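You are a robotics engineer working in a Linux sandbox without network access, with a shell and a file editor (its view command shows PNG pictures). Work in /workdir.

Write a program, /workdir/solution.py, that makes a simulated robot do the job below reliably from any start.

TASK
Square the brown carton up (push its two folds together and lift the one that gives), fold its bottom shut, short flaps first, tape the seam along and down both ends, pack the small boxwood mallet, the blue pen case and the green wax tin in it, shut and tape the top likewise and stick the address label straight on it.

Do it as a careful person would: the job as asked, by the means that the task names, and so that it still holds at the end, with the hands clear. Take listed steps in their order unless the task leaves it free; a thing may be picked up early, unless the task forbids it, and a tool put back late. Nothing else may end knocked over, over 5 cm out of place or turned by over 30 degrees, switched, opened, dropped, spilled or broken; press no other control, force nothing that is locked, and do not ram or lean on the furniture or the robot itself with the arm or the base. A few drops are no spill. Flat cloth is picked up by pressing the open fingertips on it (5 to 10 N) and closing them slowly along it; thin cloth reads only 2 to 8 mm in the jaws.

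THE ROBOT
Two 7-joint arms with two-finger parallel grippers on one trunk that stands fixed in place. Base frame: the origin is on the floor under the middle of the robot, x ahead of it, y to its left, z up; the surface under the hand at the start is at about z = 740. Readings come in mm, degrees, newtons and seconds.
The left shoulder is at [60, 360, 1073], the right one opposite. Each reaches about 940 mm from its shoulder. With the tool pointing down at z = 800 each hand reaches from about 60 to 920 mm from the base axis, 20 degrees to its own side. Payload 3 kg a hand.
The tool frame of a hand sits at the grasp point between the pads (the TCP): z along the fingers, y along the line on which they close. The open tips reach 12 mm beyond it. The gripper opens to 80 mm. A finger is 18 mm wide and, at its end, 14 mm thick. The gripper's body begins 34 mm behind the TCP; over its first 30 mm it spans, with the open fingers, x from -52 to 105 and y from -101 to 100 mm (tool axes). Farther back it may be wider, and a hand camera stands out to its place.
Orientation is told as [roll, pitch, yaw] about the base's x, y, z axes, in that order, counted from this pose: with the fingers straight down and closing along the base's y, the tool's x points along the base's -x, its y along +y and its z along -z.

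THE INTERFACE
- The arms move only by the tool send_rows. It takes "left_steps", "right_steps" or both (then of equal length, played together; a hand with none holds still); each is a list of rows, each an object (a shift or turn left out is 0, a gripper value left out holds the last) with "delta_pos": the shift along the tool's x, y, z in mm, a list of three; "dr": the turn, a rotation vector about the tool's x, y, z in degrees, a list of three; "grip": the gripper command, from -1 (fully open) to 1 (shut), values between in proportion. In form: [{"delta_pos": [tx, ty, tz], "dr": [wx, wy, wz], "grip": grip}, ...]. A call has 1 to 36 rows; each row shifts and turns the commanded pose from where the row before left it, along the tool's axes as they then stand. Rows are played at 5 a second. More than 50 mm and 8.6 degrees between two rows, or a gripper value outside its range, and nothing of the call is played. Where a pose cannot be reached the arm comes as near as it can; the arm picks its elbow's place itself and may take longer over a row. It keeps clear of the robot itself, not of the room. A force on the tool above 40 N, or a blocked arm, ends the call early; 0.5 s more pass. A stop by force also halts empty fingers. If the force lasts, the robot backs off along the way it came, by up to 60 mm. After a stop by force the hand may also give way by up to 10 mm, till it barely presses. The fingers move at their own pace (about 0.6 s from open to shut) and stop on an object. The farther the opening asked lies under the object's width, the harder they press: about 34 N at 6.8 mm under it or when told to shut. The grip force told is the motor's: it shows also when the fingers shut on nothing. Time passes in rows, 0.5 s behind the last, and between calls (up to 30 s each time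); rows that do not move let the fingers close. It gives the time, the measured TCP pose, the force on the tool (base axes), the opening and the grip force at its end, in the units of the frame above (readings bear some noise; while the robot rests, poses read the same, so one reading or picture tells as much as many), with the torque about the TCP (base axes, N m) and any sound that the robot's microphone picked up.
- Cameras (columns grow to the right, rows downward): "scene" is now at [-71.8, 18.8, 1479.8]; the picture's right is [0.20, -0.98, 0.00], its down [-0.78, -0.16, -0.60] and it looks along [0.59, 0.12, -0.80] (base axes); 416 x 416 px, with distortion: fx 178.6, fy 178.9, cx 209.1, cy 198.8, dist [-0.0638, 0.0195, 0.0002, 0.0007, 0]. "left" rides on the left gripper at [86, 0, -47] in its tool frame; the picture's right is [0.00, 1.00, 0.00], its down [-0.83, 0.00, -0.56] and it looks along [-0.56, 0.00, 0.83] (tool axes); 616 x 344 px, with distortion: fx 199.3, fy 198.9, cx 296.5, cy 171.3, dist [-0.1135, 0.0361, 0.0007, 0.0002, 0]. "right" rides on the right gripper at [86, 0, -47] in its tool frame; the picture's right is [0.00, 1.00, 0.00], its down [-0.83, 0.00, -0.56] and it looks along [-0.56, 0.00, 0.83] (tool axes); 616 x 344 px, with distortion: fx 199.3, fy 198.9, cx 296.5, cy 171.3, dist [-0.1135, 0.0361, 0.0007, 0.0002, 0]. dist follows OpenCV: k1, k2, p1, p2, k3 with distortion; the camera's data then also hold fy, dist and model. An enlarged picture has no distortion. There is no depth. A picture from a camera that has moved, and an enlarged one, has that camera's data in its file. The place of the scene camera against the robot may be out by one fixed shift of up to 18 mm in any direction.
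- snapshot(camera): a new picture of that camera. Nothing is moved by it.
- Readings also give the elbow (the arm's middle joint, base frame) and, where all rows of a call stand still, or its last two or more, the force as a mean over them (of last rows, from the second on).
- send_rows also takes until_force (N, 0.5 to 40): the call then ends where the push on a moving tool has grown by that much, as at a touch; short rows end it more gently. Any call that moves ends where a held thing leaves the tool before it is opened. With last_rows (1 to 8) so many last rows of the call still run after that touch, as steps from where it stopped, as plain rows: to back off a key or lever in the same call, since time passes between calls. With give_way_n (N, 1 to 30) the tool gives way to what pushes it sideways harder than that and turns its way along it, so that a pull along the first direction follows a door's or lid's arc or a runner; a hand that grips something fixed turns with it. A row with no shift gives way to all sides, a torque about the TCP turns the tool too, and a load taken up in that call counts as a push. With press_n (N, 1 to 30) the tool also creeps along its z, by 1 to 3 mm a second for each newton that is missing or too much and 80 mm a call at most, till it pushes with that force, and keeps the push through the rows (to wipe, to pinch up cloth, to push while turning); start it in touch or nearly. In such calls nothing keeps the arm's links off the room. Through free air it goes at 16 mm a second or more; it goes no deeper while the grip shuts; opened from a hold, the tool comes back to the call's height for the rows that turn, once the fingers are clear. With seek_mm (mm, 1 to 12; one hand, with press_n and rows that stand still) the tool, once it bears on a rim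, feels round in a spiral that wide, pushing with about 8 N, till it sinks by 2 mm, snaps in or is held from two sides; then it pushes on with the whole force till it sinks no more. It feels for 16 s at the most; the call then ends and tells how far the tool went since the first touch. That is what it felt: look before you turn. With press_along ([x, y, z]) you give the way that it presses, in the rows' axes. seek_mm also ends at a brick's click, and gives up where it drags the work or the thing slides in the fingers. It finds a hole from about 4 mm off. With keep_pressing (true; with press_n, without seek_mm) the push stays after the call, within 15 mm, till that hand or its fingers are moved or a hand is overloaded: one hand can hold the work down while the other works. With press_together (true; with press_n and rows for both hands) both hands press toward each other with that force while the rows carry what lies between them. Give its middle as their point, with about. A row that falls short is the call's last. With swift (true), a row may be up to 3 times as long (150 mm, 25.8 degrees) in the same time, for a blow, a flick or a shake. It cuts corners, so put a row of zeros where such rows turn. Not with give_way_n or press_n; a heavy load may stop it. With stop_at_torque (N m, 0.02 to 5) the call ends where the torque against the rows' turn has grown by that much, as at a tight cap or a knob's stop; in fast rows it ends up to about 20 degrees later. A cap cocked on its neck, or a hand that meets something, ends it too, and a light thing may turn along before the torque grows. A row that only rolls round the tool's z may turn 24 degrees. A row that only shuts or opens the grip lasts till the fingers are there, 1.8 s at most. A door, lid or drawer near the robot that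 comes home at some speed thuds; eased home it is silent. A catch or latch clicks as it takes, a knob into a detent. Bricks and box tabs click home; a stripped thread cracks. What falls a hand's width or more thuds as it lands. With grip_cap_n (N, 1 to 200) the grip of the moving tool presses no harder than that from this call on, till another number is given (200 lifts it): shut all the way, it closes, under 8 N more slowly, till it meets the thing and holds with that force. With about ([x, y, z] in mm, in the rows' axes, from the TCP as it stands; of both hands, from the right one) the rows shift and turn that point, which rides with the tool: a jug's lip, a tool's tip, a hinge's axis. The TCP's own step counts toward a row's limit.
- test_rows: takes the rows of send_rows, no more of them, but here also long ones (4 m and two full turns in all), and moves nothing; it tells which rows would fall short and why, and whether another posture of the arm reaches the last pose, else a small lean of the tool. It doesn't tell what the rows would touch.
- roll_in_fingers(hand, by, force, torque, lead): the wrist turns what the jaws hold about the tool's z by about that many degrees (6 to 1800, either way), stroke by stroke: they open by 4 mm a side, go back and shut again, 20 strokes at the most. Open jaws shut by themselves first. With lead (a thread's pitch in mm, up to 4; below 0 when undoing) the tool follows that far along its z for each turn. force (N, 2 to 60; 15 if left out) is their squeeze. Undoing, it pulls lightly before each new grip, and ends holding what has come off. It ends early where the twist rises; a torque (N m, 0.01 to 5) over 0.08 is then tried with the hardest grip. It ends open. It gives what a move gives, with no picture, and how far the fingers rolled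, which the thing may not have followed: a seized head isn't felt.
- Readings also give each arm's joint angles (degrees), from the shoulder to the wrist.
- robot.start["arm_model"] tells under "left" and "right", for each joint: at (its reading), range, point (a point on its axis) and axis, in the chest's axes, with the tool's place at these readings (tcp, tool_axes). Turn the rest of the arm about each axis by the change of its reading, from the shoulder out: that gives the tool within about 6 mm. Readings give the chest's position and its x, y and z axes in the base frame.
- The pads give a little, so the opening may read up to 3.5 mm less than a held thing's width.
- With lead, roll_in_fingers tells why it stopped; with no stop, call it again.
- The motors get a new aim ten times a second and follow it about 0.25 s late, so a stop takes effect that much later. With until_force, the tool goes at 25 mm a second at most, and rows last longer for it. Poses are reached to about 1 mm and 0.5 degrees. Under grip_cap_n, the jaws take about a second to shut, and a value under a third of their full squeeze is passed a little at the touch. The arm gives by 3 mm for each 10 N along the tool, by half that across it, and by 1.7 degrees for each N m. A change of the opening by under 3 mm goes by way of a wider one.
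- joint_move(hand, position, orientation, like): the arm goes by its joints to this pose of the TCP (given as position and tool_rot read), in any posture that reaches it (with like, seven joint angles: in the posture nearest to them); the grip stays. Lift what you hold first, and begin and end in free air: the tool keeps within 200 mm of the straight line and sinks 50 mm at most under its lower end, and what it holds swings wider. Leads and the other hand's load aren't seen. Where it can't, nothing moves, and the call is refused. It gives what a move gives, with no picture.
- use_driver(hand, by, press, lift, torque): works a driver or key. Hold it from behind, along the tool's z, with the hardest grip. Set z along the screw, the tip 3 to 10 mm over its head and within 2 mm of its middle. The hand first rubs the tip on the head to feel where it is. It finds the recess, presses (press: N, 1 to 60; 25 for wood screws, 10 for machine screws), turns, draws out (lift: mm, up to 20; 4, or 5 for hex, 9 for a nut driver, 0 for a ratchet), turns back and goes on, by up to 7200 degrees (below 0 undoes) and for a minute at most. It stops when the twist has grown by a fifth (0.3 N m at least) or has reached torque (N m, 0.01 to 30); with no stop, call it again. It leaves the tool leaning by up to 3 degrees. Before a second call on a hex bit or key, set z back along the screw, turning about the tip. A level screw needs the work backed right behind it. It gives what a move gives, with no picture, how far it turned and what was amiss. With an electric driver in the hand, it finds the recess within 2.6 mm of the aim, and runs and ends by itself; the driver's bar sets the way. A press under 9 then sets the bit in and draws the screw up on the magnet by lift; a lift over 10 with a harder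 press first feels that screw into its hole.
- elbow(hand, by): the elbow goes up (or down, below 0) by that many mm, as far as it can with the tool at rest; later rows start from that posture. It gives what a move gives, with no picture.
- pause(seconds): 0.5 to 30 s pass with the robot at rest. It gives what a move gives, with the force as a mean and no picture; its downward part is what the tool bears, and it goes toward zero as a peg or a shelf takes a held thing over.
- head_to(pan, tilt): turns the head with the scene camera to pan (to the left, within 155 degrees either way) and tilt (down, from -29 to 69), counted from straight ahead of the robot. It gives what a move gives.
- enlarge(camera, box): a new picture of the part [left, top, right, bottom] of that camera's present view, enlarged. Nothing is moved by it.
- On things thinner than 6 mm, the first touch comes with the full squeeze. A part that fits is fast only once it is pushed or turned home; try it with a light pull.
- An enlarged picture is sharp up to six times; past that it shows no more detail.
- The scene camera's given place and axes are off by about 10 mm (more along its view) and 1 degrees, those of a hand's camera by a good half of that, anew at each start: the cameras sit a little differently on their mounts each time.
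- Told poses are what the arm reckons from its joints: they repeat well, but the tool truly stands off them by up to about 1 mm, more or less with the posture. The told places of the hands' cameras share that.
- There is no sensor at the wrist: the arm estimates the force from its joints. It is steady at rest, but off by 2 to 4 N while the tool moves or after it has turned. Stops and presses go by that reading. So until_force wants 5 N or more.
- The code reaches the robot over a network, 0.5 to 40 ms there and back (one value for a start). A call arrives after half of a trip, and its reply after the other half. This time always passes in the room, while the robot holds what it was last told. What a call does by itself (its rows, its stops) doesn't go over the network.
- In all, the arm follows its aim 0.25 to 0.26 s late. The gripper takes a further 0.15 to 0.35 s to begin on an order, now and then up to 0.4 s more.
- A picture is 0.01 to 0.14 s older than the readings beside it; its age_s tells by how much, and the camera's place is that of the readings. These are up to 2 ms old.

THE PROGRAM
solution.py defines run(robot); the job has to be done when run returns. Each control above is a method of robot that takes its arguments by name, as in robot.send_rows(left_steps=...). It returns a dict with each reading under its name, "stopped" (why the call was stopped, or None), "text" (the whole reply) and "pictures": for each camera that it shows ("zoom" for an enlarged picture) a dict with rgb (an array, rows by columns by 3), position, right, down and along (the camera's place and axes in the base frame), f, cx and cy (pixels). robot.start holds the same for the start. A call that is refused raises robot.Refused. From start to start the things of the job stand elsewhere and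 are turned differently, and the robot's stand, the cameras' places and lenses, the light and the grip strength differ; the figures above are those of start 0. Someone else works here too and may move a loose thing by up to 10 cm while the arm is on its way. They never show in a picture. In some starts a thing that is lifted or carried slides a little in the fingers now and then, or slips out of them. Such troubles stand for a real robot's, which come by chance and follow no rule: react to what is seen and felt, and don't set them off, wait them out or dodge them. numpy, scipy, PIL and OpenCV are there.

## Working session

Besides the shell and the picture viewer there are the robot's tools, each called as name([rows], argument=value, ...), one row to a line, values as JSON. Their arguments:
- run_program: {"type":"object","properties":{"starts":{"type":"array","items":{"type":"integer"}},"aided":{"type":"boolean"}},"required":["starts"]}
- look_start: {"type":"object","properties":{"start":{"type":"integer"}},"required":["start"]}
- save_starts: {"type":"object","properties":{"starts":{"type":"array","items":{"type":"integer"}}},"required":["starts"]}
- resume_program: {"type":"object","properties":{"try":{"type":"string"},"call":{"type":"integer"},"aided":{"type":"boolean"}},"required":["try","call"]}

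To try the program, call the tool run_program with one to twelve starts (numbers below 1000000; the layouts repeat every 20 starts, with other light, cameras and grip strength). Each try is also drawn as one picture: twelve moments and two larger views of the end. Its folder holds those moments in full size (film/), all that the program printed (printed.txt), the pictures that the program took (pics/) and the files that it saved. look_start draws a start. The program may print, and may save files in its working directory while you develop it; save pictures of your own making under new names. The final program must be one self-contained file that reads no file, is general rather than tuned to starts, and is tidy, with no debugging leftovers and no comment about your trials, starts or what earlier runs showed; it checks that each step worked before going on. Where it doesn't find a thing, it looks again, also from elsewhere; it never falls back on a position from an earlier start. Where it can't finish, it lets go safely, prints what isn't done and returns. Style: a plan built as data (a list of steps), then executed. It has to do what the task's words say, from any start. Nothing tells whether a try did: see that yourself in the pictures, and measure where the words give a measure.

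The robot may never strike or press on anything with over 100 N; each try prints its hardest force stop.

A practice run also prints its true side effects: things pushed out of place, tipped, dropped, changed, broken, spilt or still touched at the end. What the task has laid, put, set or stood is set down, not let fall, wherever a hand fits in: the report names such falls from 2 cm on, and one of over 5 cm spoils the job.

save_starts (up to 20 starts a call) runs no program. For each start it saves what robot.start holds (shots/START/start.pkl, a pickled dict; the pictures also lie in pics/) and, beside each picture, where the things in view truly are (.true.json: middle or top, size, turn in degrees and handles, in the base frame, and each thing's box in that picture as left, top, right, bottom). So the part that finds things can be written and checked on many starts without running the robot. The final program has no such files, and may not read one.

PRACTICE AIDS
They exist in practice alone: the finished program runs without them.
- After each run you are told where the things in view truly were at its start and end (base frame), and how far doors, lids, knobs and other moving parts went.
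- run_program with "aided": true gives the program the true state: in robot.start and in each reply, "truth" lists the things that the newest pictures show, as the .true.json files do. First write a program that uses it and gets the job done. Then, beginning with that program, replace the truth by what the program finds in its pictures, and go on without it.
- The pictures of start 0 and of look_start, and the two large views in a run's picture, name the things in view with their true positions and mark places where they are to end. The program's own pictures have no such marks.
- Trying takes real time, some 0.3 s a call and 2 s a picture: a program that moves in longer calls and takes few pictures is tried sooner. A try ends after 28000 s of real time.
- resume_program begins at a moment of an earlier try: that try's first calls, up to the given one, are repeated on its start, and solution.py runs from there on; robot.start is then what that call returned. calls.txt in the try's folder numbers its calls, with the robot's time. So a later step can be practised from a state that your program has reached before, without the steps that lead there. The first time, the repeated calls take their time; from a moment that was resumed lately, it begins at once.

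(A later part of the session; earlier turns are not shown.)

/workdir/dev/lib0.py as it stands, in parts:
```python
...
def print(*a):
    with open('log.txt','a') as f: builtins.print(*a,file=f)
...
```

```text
truly, at the start (base frame, mm): brown carton middle [399.0, 3.0, 742.0], turned -65.0 degrees; small boxwood mallet middle [374.0, 316.0, 765.0], turned 25.0 degrees; brown carton inside top [359.0, -15.0, 828.0], turned -65.0 degrees; blue pen case middle [525.0, 265.0, 752.0], turned 113.0 degrees; green wax tin middle [652.0, 94.0, 752.0], turned -110.0 degrees; address label middle [645.0, 288.0, 815.0], turned -107.0 degrees; brown carton back top flap middle [555.0, -112.0, 752.0], turned to 0.0 degrees (shut 90.0, open 0.0); brown carton back wall middle [470.0, -151.0, 752.0], turned to 178.0 degrees (shut 90.0, open 0.0); brown carton front top flap middle [484.0, 42.0, 742.0], turned to 0.0 degrees (shut 90.0, open 0.0); label feeder middle [670.0, 280.0, 777.0], turned -107.0 degrees; brown carton back bottom flap middle [384.0, -190.0, 752.0], turned to 0.0 degrees (shut 90.0, open 0.0); brown carton left top flap middle [466.0, 73.0, 749.0], turned to 0.0 degrees (shut 90.0, open 0.0); brown carton left wall middle [385.0, 35.0, 749.0], turned to 2.0 degrees (shut 90.0, open 0.0); leaflet middle [865.0, -251.0, 873.0], turned -88.0 degrees; blue tape gun middle [554.0, -400.0, 769.0], turned 20.0 degrees; brown carton front bottom flap middle [314.0, -36.0, 742.0], turned to 0.0 degrees (shut 90.0, open 0.0)
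truly, at the end (base frame, mm): brown carton middle [550.0, 54.0, 792.0], turned -1.0 degrees; small boxwood mallet middle [538.0, 9.0, 779.0], turned -93.0 degrees; brown carton inside top [548.0, -33.0, 748.0], turned -1.0 degrees; blue pen case middle [564.0, -25.0, 755.0], turned 88.0 degrees; green wax tin middle [563.0, -45.0, 779.0], turned -122.0 degrees; address label middle [548.0, 11.0, 845.0], turned -92.0 degrees; blue tape gun middle [556.0, -400.0, 769.0], turned 21.0 degrees; brown carton back top flap middle [548.0, -77.0, 843.0], turned to 89.9 degrees (shut 90.0, open 0.0); brown carton back wall middle [547.0, -120.0, 792.0], turned to 90.1 degrees (shut 90.0, open 0.0); brown carton left top flap middle [470.0, -31.0, 839.0], turned to 89.9 degrees (shut 90.0, open 0.0); label feeder middle [670.0, 280.0, 777.0], turned -107.0 degrees
truly, parts that move: brown carton back top flap turns from 90 (shut) to 0 (open) degrees: 0 at the start, -50 to 90.3 on the way, 89.9 at the end; brown carton back wall turns from 90 (shut) to 0 (open) degrees: 178 at the start, 45 to 178 on the way, 90.1 at the end; brown carton front top flap turns from 90 (shut) to 0 (open) degrees: 0 at the start, -54.4 to 90.3 on the way, 90.2 at the end; brown carton back bottom flap turns from 90 (shut) to 0 (open) degrees: 0 at the start, -49.7 to 90.3 on the way, 90 at the end; brown carton left top flap turns from 90 (shut) to 0 (open) degrees: 0 at the start, 0 to 108.1 on the way, 89.9 at the end; brown carton left wall turns from 90 (shut) to 0 (open) degrees: 2 at the start, 2 to 135 on the way, 89.9 at the end; brown carton front bottom flap turns from 90 (shut) to 0 (open) degrees: 0 at the start, -49.9 to 90.3 on the way, 90 at the end; brown carton left bottom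 flap turns from 90 (shut) to 0 (open) degrees: 0 at the start, 0 to 106.2 on the way, 89.7 at the end

start 104: the program ran to its end; ended at 973 s after 495 calls; force stops 0; side effects: none; picture: runs/096_start104/film.png
truly, at the start (base frame, mm): small boxwood mallet middle [491.0, 283.0, 765.0], turned -1.0 degrees; brown carton inside top [580.0, -44.0, 828.0], turned -84.0 degrees; blue pen case middle [682.0, 275.0, 752.0], turned -80.0 degrees; green wax tin middle [583.0, 259.0, 752.0], turned 130.0 degrees; address label middle [775.0, 293.0, 815.0], turned -102.0 degrees; brown carton back wall middle [642.0, -209.0, 752.0], turned to 178.0 degrees (shut 90.0, open 0.0); brown carton back top flap middle [735.0, -199.0, 752.0], turned to 0.0 degrees (shut 90.0, open 0.0); brown carton front top flap middle [717.0, -30.0, 742.0], turned to 0.0 degrees (shut 90.0, open 0.0); brown carton left top flap middle [710.0, 5.0, 749.0], turned to 0.0 degrees (shut 90.0, open 0.0); brown carton left wall middle [620.0, -5.0, 749.0], turned to 2.0 degrees (shut 90.0, open 0.0); brown carton back bottom flap middle [549.0, -219.0, 752.0], turned to 0.0 degrees (shut 90.0, open 0.0); brown carton front bottom flap middle [531.0, -50.0, 742.0], turned to 0.0 degrees (shut 90.0, open 0.0); brown carton left bottom flap middle [531.0, -14.0, 749.0], turned to 0.0 degrees (shut 90.0, open 0.0); blue tape gun middle [696.0, -427.0, 769.0], turned 12.0 degrees; leaflet middle [1010.0, -200.0, 873.0], turned -87.0 degrees
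truly, at the end (base frame, mm): brown carton middle [568.0, 84.0, 792.0], turned -1.0 degrees; small boxwood mallet middle [556.0, 45.0, 778.0], turned -95.0 degrees; brown carton inside top [567.0, -2.0, 748.0], turned -1.0 degrees; blue pen case middle [583.0, 4.0, 755.0], turned -91.0 degrees; green wax tin middle [582.0, -16.0, 779.0], turned -1.0 degrees; address label middle [567.0, 41.0, 845.0], turned -91.0 degrees; brown carton back top flap middle [568.0, -46.0, 843.0], turned to 89.9 degrees (shut 90.0, open 0.0); brown carton front top flap middle [568.0, 41.0, 843.0], turned to 90.2 degrees (shut 90.0, open 0.0); brown carton back wall middle [567.0, -89.0, 792.0], turned to 90.3 degrees (shut 90.0, open 0.0)
truly, parts that move: brown carton back wall turns from 90 (shut) to 0 (open) degrees: 178 at the start, 45 to 178 on the way, 90.3 at the end; brown carton back top flap turns from 90 (shut) to 0 (open) degrees: 0 at the start, -50.5 to 90.3 on the way, 89.9 at the end; brown carton front top flap turns from 90 (shut) to 0 (open) degrees: 0 at the start, -54.9 to 90.3 on the way, 90.2 at the end; brown carton left top flap turns from 90 (shut) to 0 (open) degrees: 0 at the start, 0 to 107.5 on the way, 89.9 at the end; brown carton left wall turns from 90 (shut) to 0 (open) degrees: 2 at the start, 2 to 135 on the way, 89.7 at the end; brown carton back bottom flap turns from 90 (shut) to 0 (open) degrees: 0 at the start, -49.7 to 90.3 on the way, 90 at the end; brown carton front bottom flap turns from 90 (shut) to 0 (open) degrees: 0 at the start, -50.1 to 90.3 on the way, 90 at the end; brown carton left bottom flap turns from 90 (shut) to 0 (open) degrees: 0 at the start, 0 to 108.4 on the way, 89.7 at the end

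start 105: the program ran to its end; ended at 1012 s after 547 calls; force stops 0; side effects: none; picture: runs/096_start105/film.png
truly, at the start (base frame, mm): brown carton middle [561.0, -48.0, 742.0], turned -106.0 degrees; small boxwood mallet middle [375.0, 287.0, 765.0], turned 3.0 degrees; brown carton inside top [519.0, -35.0, 828.0], turned -106.0 degrees; blue pen case middle [613.0, 202.0, 752.0], turned 44.0 degrees; green wax tin middle [481.0, 262.0, 752.0], turned 55.0 degrees; address label middle [742.0, 199.0, 815.0], turned -77.0 degrees; brown carton left wall middle [571.0, -14.0, 749.0], turned to 2.0 degrees (shut 90.0, open 0.0); brown carton back wall middle [513.0, -211.0, 752.0], turned to 178.0 degrees (shut 90.0, open 0.0); label feeder middle [767.0, 204.0, 777.0], turned -77.0 degrees; brown carton left bottom flap middle [485.0, 11.0, 749.0], turned to 0.0 degrees (shut 90.0, open 0.0); brown carton front bottom flap middle [471.0, -21.0, 742.0], turned to 0.0 degrees (shut 90.0, open 0.0); brown carton back bottom flap middle [423.0, -184.0, 752.0], turned to 0.0 degrees (shut 90.0, open 0.0); brown carton left top flap middle [658.0, -39.0, 749.0], turned to 0.0 degrees (shut 90.0, open 0.0); brown carton front top flap middle [651.0, -74.0, 742.0], turned to 0.0 degrees (shut 90.0, open 0.0); brown carton back top flap middle [603.0, -237.0, 752.0], turned to 0.0 degrees (shut 90.0, open 0.0)
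truly, at the end (base frame, mm): brown carton middle [553.0, 71.0, 792.0], turned 0.0 degrees; small boxwood mallet middle [540.0, 32.0, 778.0], turned -95.0 degrees; brown carton inside top [553.0, -16.0, 748.0], turned 0.0 degrees; blue pen case middle [568.0, -9.0, 755.0], turned -91.0 degrees; green wax tin middle [567.0, -31.0, 779.0], turned -35.0 degrees; address label middle [552.0, 26.0, 845.0], turned -90.0 degrees; blue tape gun middle [538.0, -452.0, 769.0], turned 17.0 degrees; brown carton back top flap middle [553.0, -59.0, 843.0], turned to 89.7 degrees (shut 90.0, open 0.0); brown carton back wall middle [552.0, -103.0, 792.0], turned to 90.0 degrees (shut 90.0, open 0.0); brown carton left top flap middle [474.0, -16.0, 839.0], turned to 89.9 degrees (shut 90.0, open 0.0); brown carton front top flap middle [553.0, 28.0, 843.0], turned to 90.2 degrees (shut 90.0, open 0.0)
truly, parts that move: brown carton left wall turns from 90 (shut) to 0 (open) degrees: 2 at the start, 2 to 135 on the way, 90 at the end; brown carton back wall turns from 90 (shut) to 0 (open) degrees: 178 at the start, 45 to 178 on the way, 90 at the end; brown carton left bottom flap turns from 90 (shut) to 0 (open) degrees: 0 at the start, 0 to 107.3 on the way, 89.7 at the end; brown carton front bottom flap turns from 90 (shut) to 0 (open) degrees: 0 at the start, -50.7 to 90.3 on the way, 90 at the end; brown carton back bottom flap turns from 90 (shut) to 0 (open) degrees: 0 at the start, -49.6 to 90.3 on the way, 90 at the end; brown carton left top flap turns from 90 (shut) to 0 (open) degrees: 0 at the start, 0 to 107.7 on the way, 89.9 at the end; brown carton front top flap turns from 90 (shut) to 0 (open) degrees: 0 at the start, -57.2 to 90.3 on the way, 90.2 at the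 end; brown carton back top flap turns from 90 (shut) to 0 (open) degrees: 0 at the start, -50.7 to 90.3 on the way, 89.7 at the end
Trouble in 'pack the pen case': it is no longer where it was seen

start 106: the program ran to its end; ended at 986 s after 495 calls; force stops 0; side effects: none; picture: runs/096_start106/film.png
truly, at the start (base frame, mm): brown carton middle [533.0, -31.0, 742.0], turned -25.0 degrees; small boxwood mallet middle [385.0, 246.0, 765.0], turned 5.0 degrees; brown carton inside top [514.0, -72.0, 828.0], turned -25.0 degrees; blue pen case middle [628.0, 242.0, 752.0], turned -80.0 degrees; green wax tin middle [520.0, 198.0, 752.0], turned -81.0 degrees; address label middle [738.0, 172.0, 815.0], turned -108.0 degrees; brown carton back bottom flap middle [647.0, -188.0, 752.0], turned to 0.0 degrees (shut 90.0, open 0.0); brown carton back wall middle [687.0, -103.0, 752.0], turned to 178.0 degrees (shut 90.0, open 0.0); label feeder middle [763.0, 164.0, 777.0], turned -108.0 degrees; blue tape gun middle [611.0, -395.0, 769.0], turned 7.0 degrees; brown carton front bottom flap middle [493.0, -116.0, 742.0], turned to 0.0 degrees (shut 90.0, open 0.0); brown carton left bottom flap middle [463.0, -98.0, 749.0], turned to 0.0 degrees (shut 90.0, open 0.0); brown carton back top flap middle [727.0, -18.0, 752.0], turned to 0.0 degrees (shut 90.0, open 0.0); brown carton left wall middle [501.0, -16.0, 749.0], turned to 2.0 degrees (shut 90.0, open 0.0); brown carton left top flap middle [539.0, 65.0, 749.0], turned to 0.0 degrees (shut 90.0, open 0.0); leaflet middle [921.0, -327.0, 873.0], turned -88.0 degrees
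truly, at the end (base frame, mm): brown carton middle [543.0, 82.0, 792.0], turned 7.0 degrees; small boxwood mallet middle [533.0, 42.0, 778.0], turned -88.0 degrees; brown carton inside top [553.0, -4.0, 748.0], turned 7.0 degrees; blue pen case middle [568.0, 4.0, 755.0], turned 96.0 degrees; green wax tin middle [569.0, -17.0, 779.0], turned -86.0 degrees; address label middle [549.0, 37.0, 845.0], turned -84.0 degrees; blue tape gun middle [608.0, -393.0, 769.0], turned 14.0 degrees; brown carton back top flap middle [558.0, -48.0, 843.0], turned to 89.9 degrees (shut 90.0, open 0.0); brown carton front top flap middle [548.0, 39.0, 843.0], turned to 90.2 degrees (shut 90.0, open 0.0); brown carton left top flap middle [475.0, -14.0, 839.0], turned to 89.9 degrees (shut 90.0, open 0.0); brown carton back wall middle [564.0, -91.0, 792.0], turned to 90.1 degrees (shut 90.0, open 0.0)
truly, parts that move: brown carton back bottom flap turns from 90 (shut) to 0 (open) degrees: 0 at the start, -49.1 to 90.3 on the way, 90 at the end; brown carton back wall turns from 90 (shut) to 0 (open) degrees: 178 at the start, 45 to 178 on the way, 90.1 at the end; brown carton front bottom flap turns from 90 (shut) to 0 (open) degrees: 0 at the start, -50.2 to 90.3 on the way, 90 at the end; brown carton left bottom flap turns from 90 (shut) to 0 (open) degrees: 0 at the start, 0 to 109.2 on the way, 89.7 at the end; brown carton back top flap turns from 90 (shut) to 0 (open) degrees: 0 at the start, -49.9 to 90.3 on the way, 89.9 at the end; brown carton left wall turns from 90 (shut) to 0 (open) degrees: 2 at the start, 2 to 135 on the way, 89.9 at the end; brown carton left top flap turns from 90 (shut) to 0 (open) degrees: 0 at the start, 0 to 106.1 on the way, 89.9 at the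 end; brown carton front top flap turns from 90 (shut) to 0 (open) degrees: 0 at the start, -55.9 to 90.3 on the way, 90.2 at the end

start 107: the program ran to its end; ended at 1022 s after 543 calls; force stops 0; side effects: none; picture: runs/096_start107/film.png
truly, at the start (base frame, mm): brown carton middle [377.0, 21.0, 742.0], turned -73.0 degrees; small boxwood mallet middle [348.0, 286.0, 765.0], turned 3.0 degrees; brown carton inside top [335.0, 8.0, 828.0], turned -73.0 degrees; blue pen case middle [566.0, 340.0, 752.0], turned -82.0 degrees; green wax tin middle [541.0, 202.0, 752.0], turned 66.0 degrees; address label middle [681.0, 224.0, 815.0], turned -101.0 degrees; brown carton back top flap middle [516.0, -115.0, 752.0], turned to 0.0 degrees (shut 90.0, open 0.0); brown carton back wall middle [426.0, -142.0, 752.0], turned to 178.0 degrees (shut 90.0, open 0.0); brown carton front top flap middle [467.0, 48.0, 742.0], turned to 0.0 degrees (shut 90.0, open 0.0); brown carton left top flap middle [453.0, 80.0, 749.0], turned to 0.0 degrees (shut 90.0, open 0.0); brown carton left wall middle [367.0, 54.0, 749.0], turned to 2.0 degrees (shut 90.0, open 0.0); brown carton back bottom flap middle [337.0, -169.0, 752.0], turned to 0.0 degrees (shut 90.0, open 0.0); brown carton front bottom flap middle [287.0, -7.0, 742.0], turned to 0.0 degrees (shut 90.0, open 0.0); brown carton left bottom flap middle [281.0, 28.0, 749.0], turned to 0.0 degrees (shut 90.0, open 0.0); blue tape gun middle [513.0, -326.0, 769.0], turned 17.0 degrees; leaflet middle [789.0, -287.0, 873.0], turned -90.0 degrees
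truly, at the end (base frame, mm): brown carton middle [487.0, 123.0, 792.0], turned 7.0 degrees; small boxwood mallet middle [479.0, 78.0, 778.0], turned -84.0 degrees; brown carton inside top [497.0, 37.0, 748.0], turned 7.0 degrees; blue pen case middle [511.0, 45.0, 755.0], turned 96.0 degrees; green wax tin middle [513.0, 25.0, 779.0], turned 63.0 degrees; address label middle [491.0, 80.0, 845.0], turned -83.0 degrees; blue tape gun middle [509.0, -332.0, 769.0], turned 12.0 degrees; brown carton front top flap middle [492.0, 80.0, 843.0], turned to 90.2 degrees (shut 90.0, open 0.0); brown carton left top flap middle [419.0, 28.0, 839.0], turned to 89.9 degrees (shut 90.0, open 0.0); brown carton right top flap middle [575.0, 46.0, 839.0], turned to 89.9 degrees (shut 90.0, open 0.0); brown carton back top flap middle [502.0, -6.0, 843.0], turned to 89.7 degrees (shut 90.0, open 0.0)
truly, parts that move: brown carton back top flap turns from 90 (shut) to 0 (open) degrees: 0 at the start, -50.6 to 90.3 on the way, 89.7 at the end; brown carton back wall turns from 90 (shut) to 0 (open) degrees: 178 at the start, 45 to 178 on the way, 90.1 at the end; brown carton front top flap turns from 90 (shut) to 0 (open) degrees: 0 at the start, -54.6 to 90.3 on the way, 90.2 at the end; brown carton left top flap turns from 90 (shut) to 0 (open) degrees: 0 at the start, 0 to 108.3 on the way, 89.9 at the end; brown carton left wall turns from 90 (shut) to 0 (open) degrees: 2 at the start, 2 to 135 on the way, 89.9 at the end; brown carton back bottom flap turns from 90 (shut) to 0 (open) degrees: 0 at the start, -49.8 to 90.3 on the way, 90 at the end; brown carton front bottom flap turns from 90 (shut) to 0 (open) degrees: 0 at the start, -49.4 to 90.3 on the way, 90 at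 the end; brown carton left bottom flap turns from 90 (shut) to 0 (open) degrees: 0 at the start, 0 to 106.7 on the way, 89.7 at the end

start 108: the program ran to its end; ended at 993 s after 504 calls; force stops 0; side effects: none; picture: runs/096_start108/film.png
truly, at the start (base frame, mm): small boxwood mallet middle [288.0, 274.0, 765.0], turned -11.0 degrees; brown carton inside top [406.0, 73.0, 828.0], turned -114.0 degrees; blue pen case middle [469.0, 288.0, 752.0], turned -85.0 degrees; green wax tin middle [395.0, 316.0, 752.0], turned 95.0 degrees; address label middle [612.0, 318.0, 815.0], turned -120.0 degrees; brown carton left top flap middle [543.0, 51.0, 749.0], turned to 0.0 degrees (shut 90.0, open 0.0); brown carton front top flap middle [533.0, 17.0, 742.0], turned to 0.0 degrees (shut 90.0, open 0.0); brown carton left wall middle [461.0, 87.0, 749.0], turned to 2.0 degrees (shut 90.0, open 0.0); brown carton back top flap middle [464.0, -138.0, 752.0], turned to 0.0 degrees (shut 90.0, open 0.0); brown carton back wall middle [378.0, -100.0, 752.0], turned to 178.0 degrees (shut 90.0, open 0.0); brown carton left bottom flap middle [379.0, 124.0, 749.0], turned to 0.0 degrees (shut 90.0, open 0.0); brown carton front bottom flap middle [361.0, 93.0, 742.0], turned to 0.0 degrees (shut 90.0, open 0.0); brown carton back bottom flap middle [292.0, -62.0, 752.0], turned to 0.0 degrees (shut 90.0, open 0.0); label feeder middle [635.0, 305.0, 777.0], turned -120.0 degrees; leaflet middle [725.0, -232.0, 873.0], turned -96.0 degrees
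truly, at the end (base frame, mm): brown carton middle [469.0, 141.0, 792.0], turned -2.0 degrees; small boxwood mallet middle [455.0, 102.0, 778.0], turned -96.0 degrees; brown carton inside top [466.0, 54.0, 748.0], turned -2.0 degrees; blue pen case middle [481.0, 61.0, 755.0], turned 88.0 degrees; green wax tin middle [480.0, 40.0, 779.0], turned -34.0 degrees; address label middle [465.0, 98.0, 845.0], turned -92.0 degrees; blue tape gun middle [424.0, -347.0, 769.0], turned 29.0 degrees; brown carton front top flap middle [468.0, 98.0, 843.0], turned to 90.2 degrees (shut 90.0, open 0.0); brown carton left top flap middle [388.0, 56.0, 839.0], turned to 89.9 degrees (shut 90.0, open 0.0); label feeder middle [635.0, 305.0, 777.0], turned -120.0 degrees; brown carton right top flap middle [545.0, 52.0, 839.0], turned to 89.9 degrees (shut 90.0, open 0.0); leaflet middle [725.0, -232.0, 873.0], turned -96.0 degrees; brown carton back top flap middle [465.0, 10.0, 843.0], turned to 89.9 degrees (shut 90.0, open 0.0); brown carton left wall middle [345.0, 57.0, 792.0], turned to 90.0 degrees (shut 90.0, open 0.0)
truly, parts that move: brown carton left top flap turns from 90 (shut) to 0 (open) degrees: 0 at the start, 0 to 108.1 on the way, 89.9 at the end; brown carton front top flap turns from 90 (shut) to 0 (open) degrees: 0 at the start, -55.6 to 90.3 on the way, 90.2 at the end; brown carton left wall turns from 90 (shut) to 0 (open) degrees: 2 at the start, 2 to 135 on the way, 90 at the end; brown carton back top flap turns from 90 (shut) to 0 (open) degrees: 0 at the start, -50.8 to 90.3 on the way, 89.9 at the end; brown carton back wall turns from 90 (shut) to 0 (open) degrees: 178 at the start, 45 to 178 on the way, 90 at the end; brown carton left bottom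 flap turns from 90 (shut) to 0 (open) degrees: 0 at the start, 0 to 107.3 on the way, 89.7 at the end; brown carton front bottom flap turns from 90 (shut) to 0 (open) degrees: 0 at the start, -49.3 to 90.3 on the way, 90 at the end; brown carton back bottom flap turns from 90 (shut) to 0 (open) degrees: 0 at the start, -50.3 to 90.3 on the way, 90 at the end

start 109: the program ran to its end; ended at 1102 s after 560 calls; force stops 0; side effects: none; picture: runs/096_start109/film.png
truly, at the start (base frame, mm): brown carton middle [556.0, -31.0, 742.0], turned -75.0 degrees; small boxwood mallet middle [493.0, 267.0, 765.0], turned 9.0 degrees; brown carton inside top [513.0, -42.0, 828.0], turned -75.0 degrees; blue pen case middle [651.0, 303.0, 752.0], turned -86.0 degrees; green wax tin middle [608.0, 169.0, 752.0], turned 84.0 degrees; address label middle [751.0, 278.0, 815.0], turned -61.0 degrees; brown carton back top flap middle [691.0, -170.0, 752.0], turned to 0.0 degrees (shut 90.0, open 0.0); brown carton back wall middle [600.0, -195.0, 752.0], turned to 178.0 degrees (shut 90.0, open 0.0); label feeder middle [774.0, 291.0, 777.0], turned -61.0 degrees; brown carton back bottom flap middle [510.0, -219.0, 752.0], turned to 0.0 degrees (shut 90.0, open 0.0); blue tape gun middle [695.0, -416.0, 769.0], turned 29.0 degrees; brown carton front top flap middle [646.0, -6.0, 742.0], turned to 0.0 degrees (shut 90.0, open 0.0); brown carton left top flap middle [633.0, 27.0, 749.0], turned to 0.0 degrees (shut 90.0, open 0.0); brown carton left wall middle [547.0, 3.0, 749.0], turned to 2.0 degrees (shut 90.0, open 0.0); leaflet middle [991.0, -279.0, 873.0], turned -94.0 degrees; brown carton front bottom flap middle [465.0, -55.0, 742.0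], turned to 0.0 degrees (shut 90.0, open 0.0)
truly, at the end (base frame, mm): brown carton middle [571.0, 74.0, 792.0], turned 0.0 degrees; small boxwood mallet middle [558.0, 30.0, 778.0], turned -92.0 degrees; brown carton inside top [571.0, -12.0, 748.0], turned 0.0 degrees; blue pen case middle [587.0, -4.0, 755.0], turned -90.0 degrees; green wax tin middle [587.0, -28.0, 779.0], turned -66.0 degrees; address label middle [571.0, 32.0, 845.0], turned -90.0 degrees; brown carton back top flap middle [572.0, -56.0, 843.0], turned to 89.7 degrees (shut 90.0, open 0.0); brown carton back wall middle [572.0, -99.0, 792.0], turned to 90.1 degrees (shut 90.0, open 0.0); brown carton left top flap middle [493.0, -13.0, 839.0], turned to 89.9 degrees (shut 90.0, open 0.0); brown carton front top flap middle [571.0, 31.0, 843.0], turned to 90.2 degrees (shut 90.0, open 0.0)
truly, parts that move: brown carton back top flap turns from 90 (shut) to 0 (open) degrees: 0 at the start, -50.2 to 90.3 on the way, 89.7 at the end; brown carton back wall turns from 90 (shut) to 0 (open) degrees: 178 at the start, 45 to 178 on the way, 90.1 at the end; brown carton back bottom flap turns from 90 (shut) to 0 (open) degrees: 0 at the start, -49.7 to 90.3 on the way, 90 at the end; brown carton front top flap turns from 90 (shut) to 0 (open) degrees: 0 at the start, -55.9 to 90.3 on the way, 90.2 at the end; brown carton left top flap turns from 90 (shut) to 0 (open) degrees: 0 at the start, 0 to 107.1 on the way, 89.9 at the end; brown carton left wall turns from 90 (shut) to 0 (open) degrees: 2 at the start, 2 to 135 on the way, 89.9 at the end; brown carton front bottom flap turns from 90 (shut) to 0 (open) degrees: 0 at the start, -50.1 to 90.3 on the way, 90 at the end; brown carton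 left bottom flap turns from 90 (shut) to 0 (open) degrees: 0 at the start, 0 to 106 on the way, 89.7 at the end
Trouble in 'stick the label on': stopped in row 3 (left hand): the held thing left the tool; the commanded pose is now the measured one

start 110: the program ran to its end; ended at 953 s after 481 calls; force stops 0; side effects: none; picture: runs/096_start110/film.png
truly, at the start (base frame, mm): small boxwood mallet middle [481.0, 266.0, 765.0], turned 6.0 degrees; brown carton inside top [564.0, 3.0, 828.0], turned -108.0 degrees; blue pen case middle [679.0, 174.0, 752.0], turned -178.0 degrees; green wax tin middle [630.0, 290.0, 752.0], turned 8.0 degrees; address label middle [832.0, 202.0, 815.0], turned -117.0 degrees; brown carton back top flap middle [643.0, -202.0, 752.0], turned to 0.0 degrees (shut 90.0, open 0.0); brown carton back wall middle [554.0, -172.0, 752.0], turned to 178.0 degrees (shut 90.0, open 0.0); brown carton front top flap middle [696.0, -40.0, 742.0], turned to 0.0 degrees (shut 90.0, open 0.0); brown carton left top flap middle [703.0, -6.0, 749.0], turned to 0.0 degrees (shut 90.0, open 0.0); brown carton left wall middle [618.0, 23.0, 749.0], turned to 2.0 degrees (shut 90.0, open 0.0); brown carton back bottom flap middle [465.0, -143.0, 752.0], turned to 0.0 degrees (shut 90.0, open 0.0); brown carton front bottom flap middle [518.0, 18.0, 742.0], turned to 0.0 degrees (shut 90.0, open 0.0); brown carton left bottom flap middle [532.0, 51.0, 749.0], turned to 0.0 degrees (shut 90.0, open 0.0); blue tape gun middle [660.0, -398.0, 769.0], turned 22.0 degrees; leaflet middle [947.0, -305.0, 873.0], turned -87.0 degrees
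truly, at the end (base frame, mm): brown carton middle [567.0, 84.0, 792.0], turned 0.0 degrees; small boxwood mallet middle [554.0, 41.0, 778.0], turned -92.0 degrees; brown carton inside top [567.0, -3.0, 748.0], turned 0.0 degrees; blue pen case middle [581.0, 3.0, 755.0], turned 89.0 degrees; green wax tin middle [581.0, -18.0, 779.0], turned -63.0 degrees; address label middle [567.0, 41.0, 845.0], turned -91.0 degrees; brown carton back top flap middle [567.0, -47.0, 843.0], turned to 89.9 degrees (shut 90.0, open 0.0); blue tape gun middle [662.0, -397.0, 769.0], turned 22.0 degrees; brown carton front top flap middle [567.0, 41.0, 843.0], turned to 90.2 degrees (shut 90.0, open 0.0); brown carton back wall middle [566.0, -90.0, 792.0], turned to 90.1 degrees (shut 90.0, open 0.0)
truly, parts that move: brown carton back top flap turns from 90 (shut) to 0 (open) degrees: 0 at the start, -50 to 90.3 on the way, 89.9 at the end; brown carton back wall turns from 90 (shut) to 0 (open) degrees: 178 at the start, 45 to 178 on the way, 90.1 at the end; brown carton front top flap turns from 90 (shut) to 0 (open) degrees: 0 at the start, -55.4 to 90.3 on the way, 90.2 at the end; brown carton left top flap turns from 90 (shut) to 0 (open) degrees: 0 at the start, 0 to 106.9 on the way, 89.9 at the end; brown carton left wall turns from 90 (shut) to 0 (open) degrees: 2 at the start, 2 to 135 on the way, 89.9 at the end; brown carton back bottom flap turns from 90 (shut) to 0 (open) degrees: 0 at the start, -49.7 to 90.3 on the way, 90 at the end; brown carton front bottom flap turns from 90 (shut) to 0 (open) degrees: 0 at the start, -49.2 to 90.3 on the way, 90 at the end; brown carton left bottom flap turns from 90 (shut) to 0 (open) degrees: 0 at the start, 0 to 106.4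 on the way, 89.7 at the end

start 111: the program ran to its end; ended at 1119 s after 588 calls; force stops 1, the hardest at 40 N; side effects: none; picture: runs/096_start111/film.png
truly, at the start (base frame, mm): brown carton middle [417.0, -1.0, 742.0], turned -81.0 degrees; small boxwood mallet middle [282.0, 280.0, 765.0], turned -1.0 degrees; brown carton inside top [373.0, -8.0, 828.0], turned -81.0 degrees; blue pen case middle [441.0, 261.0, 752.0], turned -120.0 degrees; green wax tin middle [628.0, 94.0, 752.0], turned 176.0 degrees; address label middle [563.0, 295.0, 815.0], turned -108.0 degrees; brown carton back top flap middle [536.0, -155.0, 752.0], turned to 0.0 degrees (shut 90.0, open 0.0); brown carton back wall middle [443.0, -169.0, 752.0], turned to 178.0 degrees (shut 90.0, open 0.0); leaflet middle [782.0, -177.0, 873.0], turned -85.0 degrees; brown carton front top flap middle [510.0, 13.0, 742.0], turned to 0.0 degrees (shut 90.0, open 0.0); brown carton left top flap middle [501.0, 47.0, 749.0], turned to 0.0 degrees (shut 90.0, open 0.0); brown carton back bottom flap middle [350.0, -183.0, 752.0], turned to 0.0 degrees (shut 90.0, open 0.0); brown carton left wall middle [412.0, 33.0, 749.0], turned to 2.0 degrees (shut 90.0, open 0.0); label feeder middle [587.0, 287.0, 777.0], turned -108.0 degrees; brown carton front bottom flap middle [325.0, -16.0, 742.0], turned to 0.0 degrees (shut 90.0, open 0.0); brown carton left bottom flap middle [323.0, 20.0, 749.0], turned to 0.0 degrees (shut 90.0, open 0.0)
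truly, at the end (base frame, mm): brown carton middle [477.0, 131.0, 792.0], turned 7.0 degrees; small boxwood mallet middle [468.0, 85.0, 778.0], turned -84.0 degrees; brown carton inside top [487.0, 45.0, 748.0], turned 7.0 degrees; blue pen case middle [501.0, 53.0, 755.0], turned -83.0 degrees; green wax tin middle [503.0, 32.0, 779.0], turned 92.0 degrees; address label middle [481.0, 88.0, 845.0], turned -84.0 degrees; blue tape gun middle [449.0, -408.0, 769.0], turned 18.0 degrees; brown carton front top flap middle [482.0, 88.0, 843.0], turned to 90.1 degrees (shut 90.0, open 0.0); label feeder middle [587.0, 287.0, 777.0], turned -108.0 degrees; brown carton left top flap middle [409.0, 36.0, 839.0], turned to 89.9 degrees (shut 90.0, open 0.0); brown carton right top flap middle [565.0, 54.0, 839.0], turned to 89.9 degrees (shut 90.0, open 0.0)
truly, parts that move: brown carton back top flap turns from 90 (shut) to 0 (open) degrees: 0 at the start, -50.1 to 90.3 on the way, 89.7 at the end; brown carton back wall turns from 90 (shut) to 0 (open) degrees: 178 at the start, 45 to 178 on the way, 90.1 at the end; brown carton front top flap turns from 90 (shut) to 0 (open) degrees: 0 at the start, -54.7 to 90.3 on the way, 90.1 at the end; brown carton left top flap turns from 90 (shut) to 0 (open) degrees: 0 at the start, 0 to 107.3 on the way, 89.9 at the end; brown carton back bottom flap turns from 90 (shut) to 0 (open) degrees: 0 at the start, -49.2 to 90.3 on the way, 90 at the end; brown carton left wall turns from 90 (shut) to 0 (open) degrees: 2 at the start, 2 to 135 on the way, 89.9 at the end; brown carton front bottom flap turns from 90 (shut) to 0 (open) degrees: 0 at the start, -49.9 to 90.3 on the way, 90 at the end; brown carton left bottom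 flap turns from 90 (shut) to 0 (open) degrees: 0 at the start, 0 to 107.6 on the way, 89.7 at the end
Trouble in 'tape the top': stopped in row 13 (left hand): the force on the tool passed its limit at 40 N (the readings are from after the stop); the commanded pose is now the measured one
```

```bash
cd /workdir; md5sum solution.py dev/clean_12.py; ls runs | tail -14; ls runs/096_start100 runs/096_start100/film; ls runs/096_start100/pics | wc -l
```

```text
1fb3f9239aecb8ce3433316b1b8fc9a1  solution.py
1fb3f9239aecb8ce3433316b1b8fc9a1  dev/clean_12.py
094_start79
095_start65
096_start100
096_start101
096_start102
096_start103
096_start104
096_start105
096_start106
096_start107
096_start108
096_start109
096_start110
096_start111
runs/096_start100:
calls.txt
film
film.png
pics
printed.txt
solution.py

runs/096_start100/film:
00_0s.png
01_54s.png
02_78s.png
03_118s.png
04_150s.png
05_243s.png
06_315s.png
07_439s.png
08_546s.png
09_764s.png
10_893s.png
11_1026s.png
240
```

View /workdir/runs/096_start109/film.png

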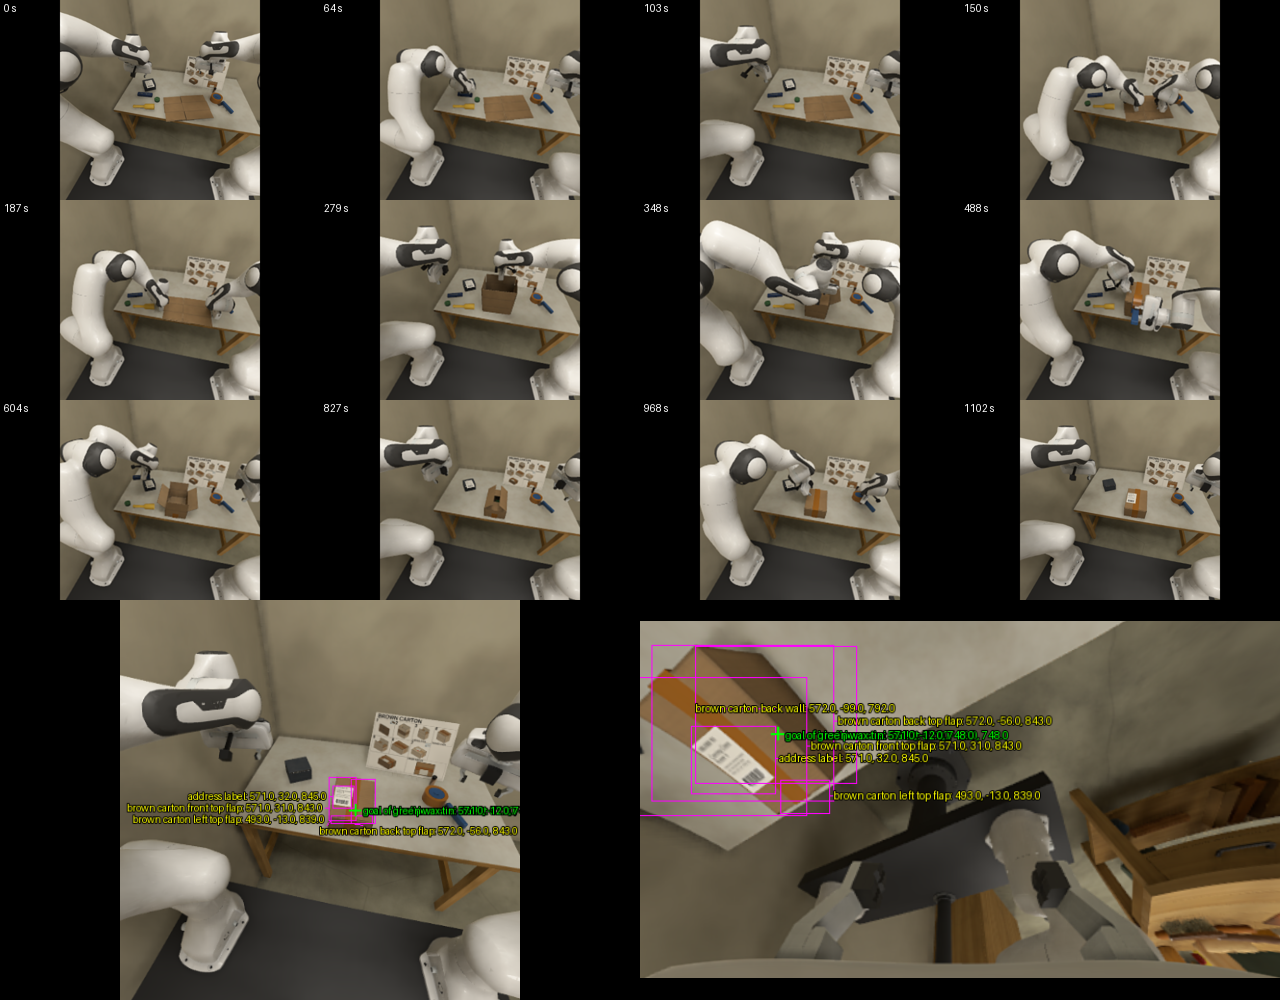

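```bash
cd /workdir; for s in 100 101 102 105 109 111; do echo "== $s"; cat runs/096_start$s/printed.txt | cut -c1-260; done; python3 -c "
from PIL import Image
im=Image.open('runs/096_start109/film.png'); print(im.size)
import glob
im=Image.open(sorted(glob.glob('runs/096_start109/film/*'))[-1]); print(im.size)"; ls runs/096_start109/pics | tail -12
```

```text
== 100
Trouble in 'square the carton up': stopped in row 22 (right hand): the force on the tool passed its limit at 48 N (the readings are from after the stop); the commanded pose is now the measured one
== 101
Trouble in 'square the carton up': stopped in row 23 (right hand): the force on the tool passed its limit at 43 N (the readings are from after the stop); the commanded pose is now the measured one
== 102
Trouble in 'tape the top': stopped in row 17 (right hand): the held thing left the tool; the commanded pose is now the measured one
== 105
Trouble in 'pack the pen case': it is no longer where it was seen
== 109
Trouble in 'stick the label on': stopped in row 3 (left hand): the held thing left the tool; the commanded pose is now the measured one
== 111
Trouble in 'tape the top': stopped in row 13 (left hand): the force on the tool passed its limit at 40 N (the readings are from after the stop); the commanded pose is now the measured one
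(1280, 1000)
(640, 400)
554_zoom.json
554_zoom.png
571_zoom.json
571_zoom.png
572_zoom.json
572_zoom.png
573_zoom.json
573_zoom.png
585_zoom.json
585_zoom.png
610_zoom.json
610_zoom.png
```

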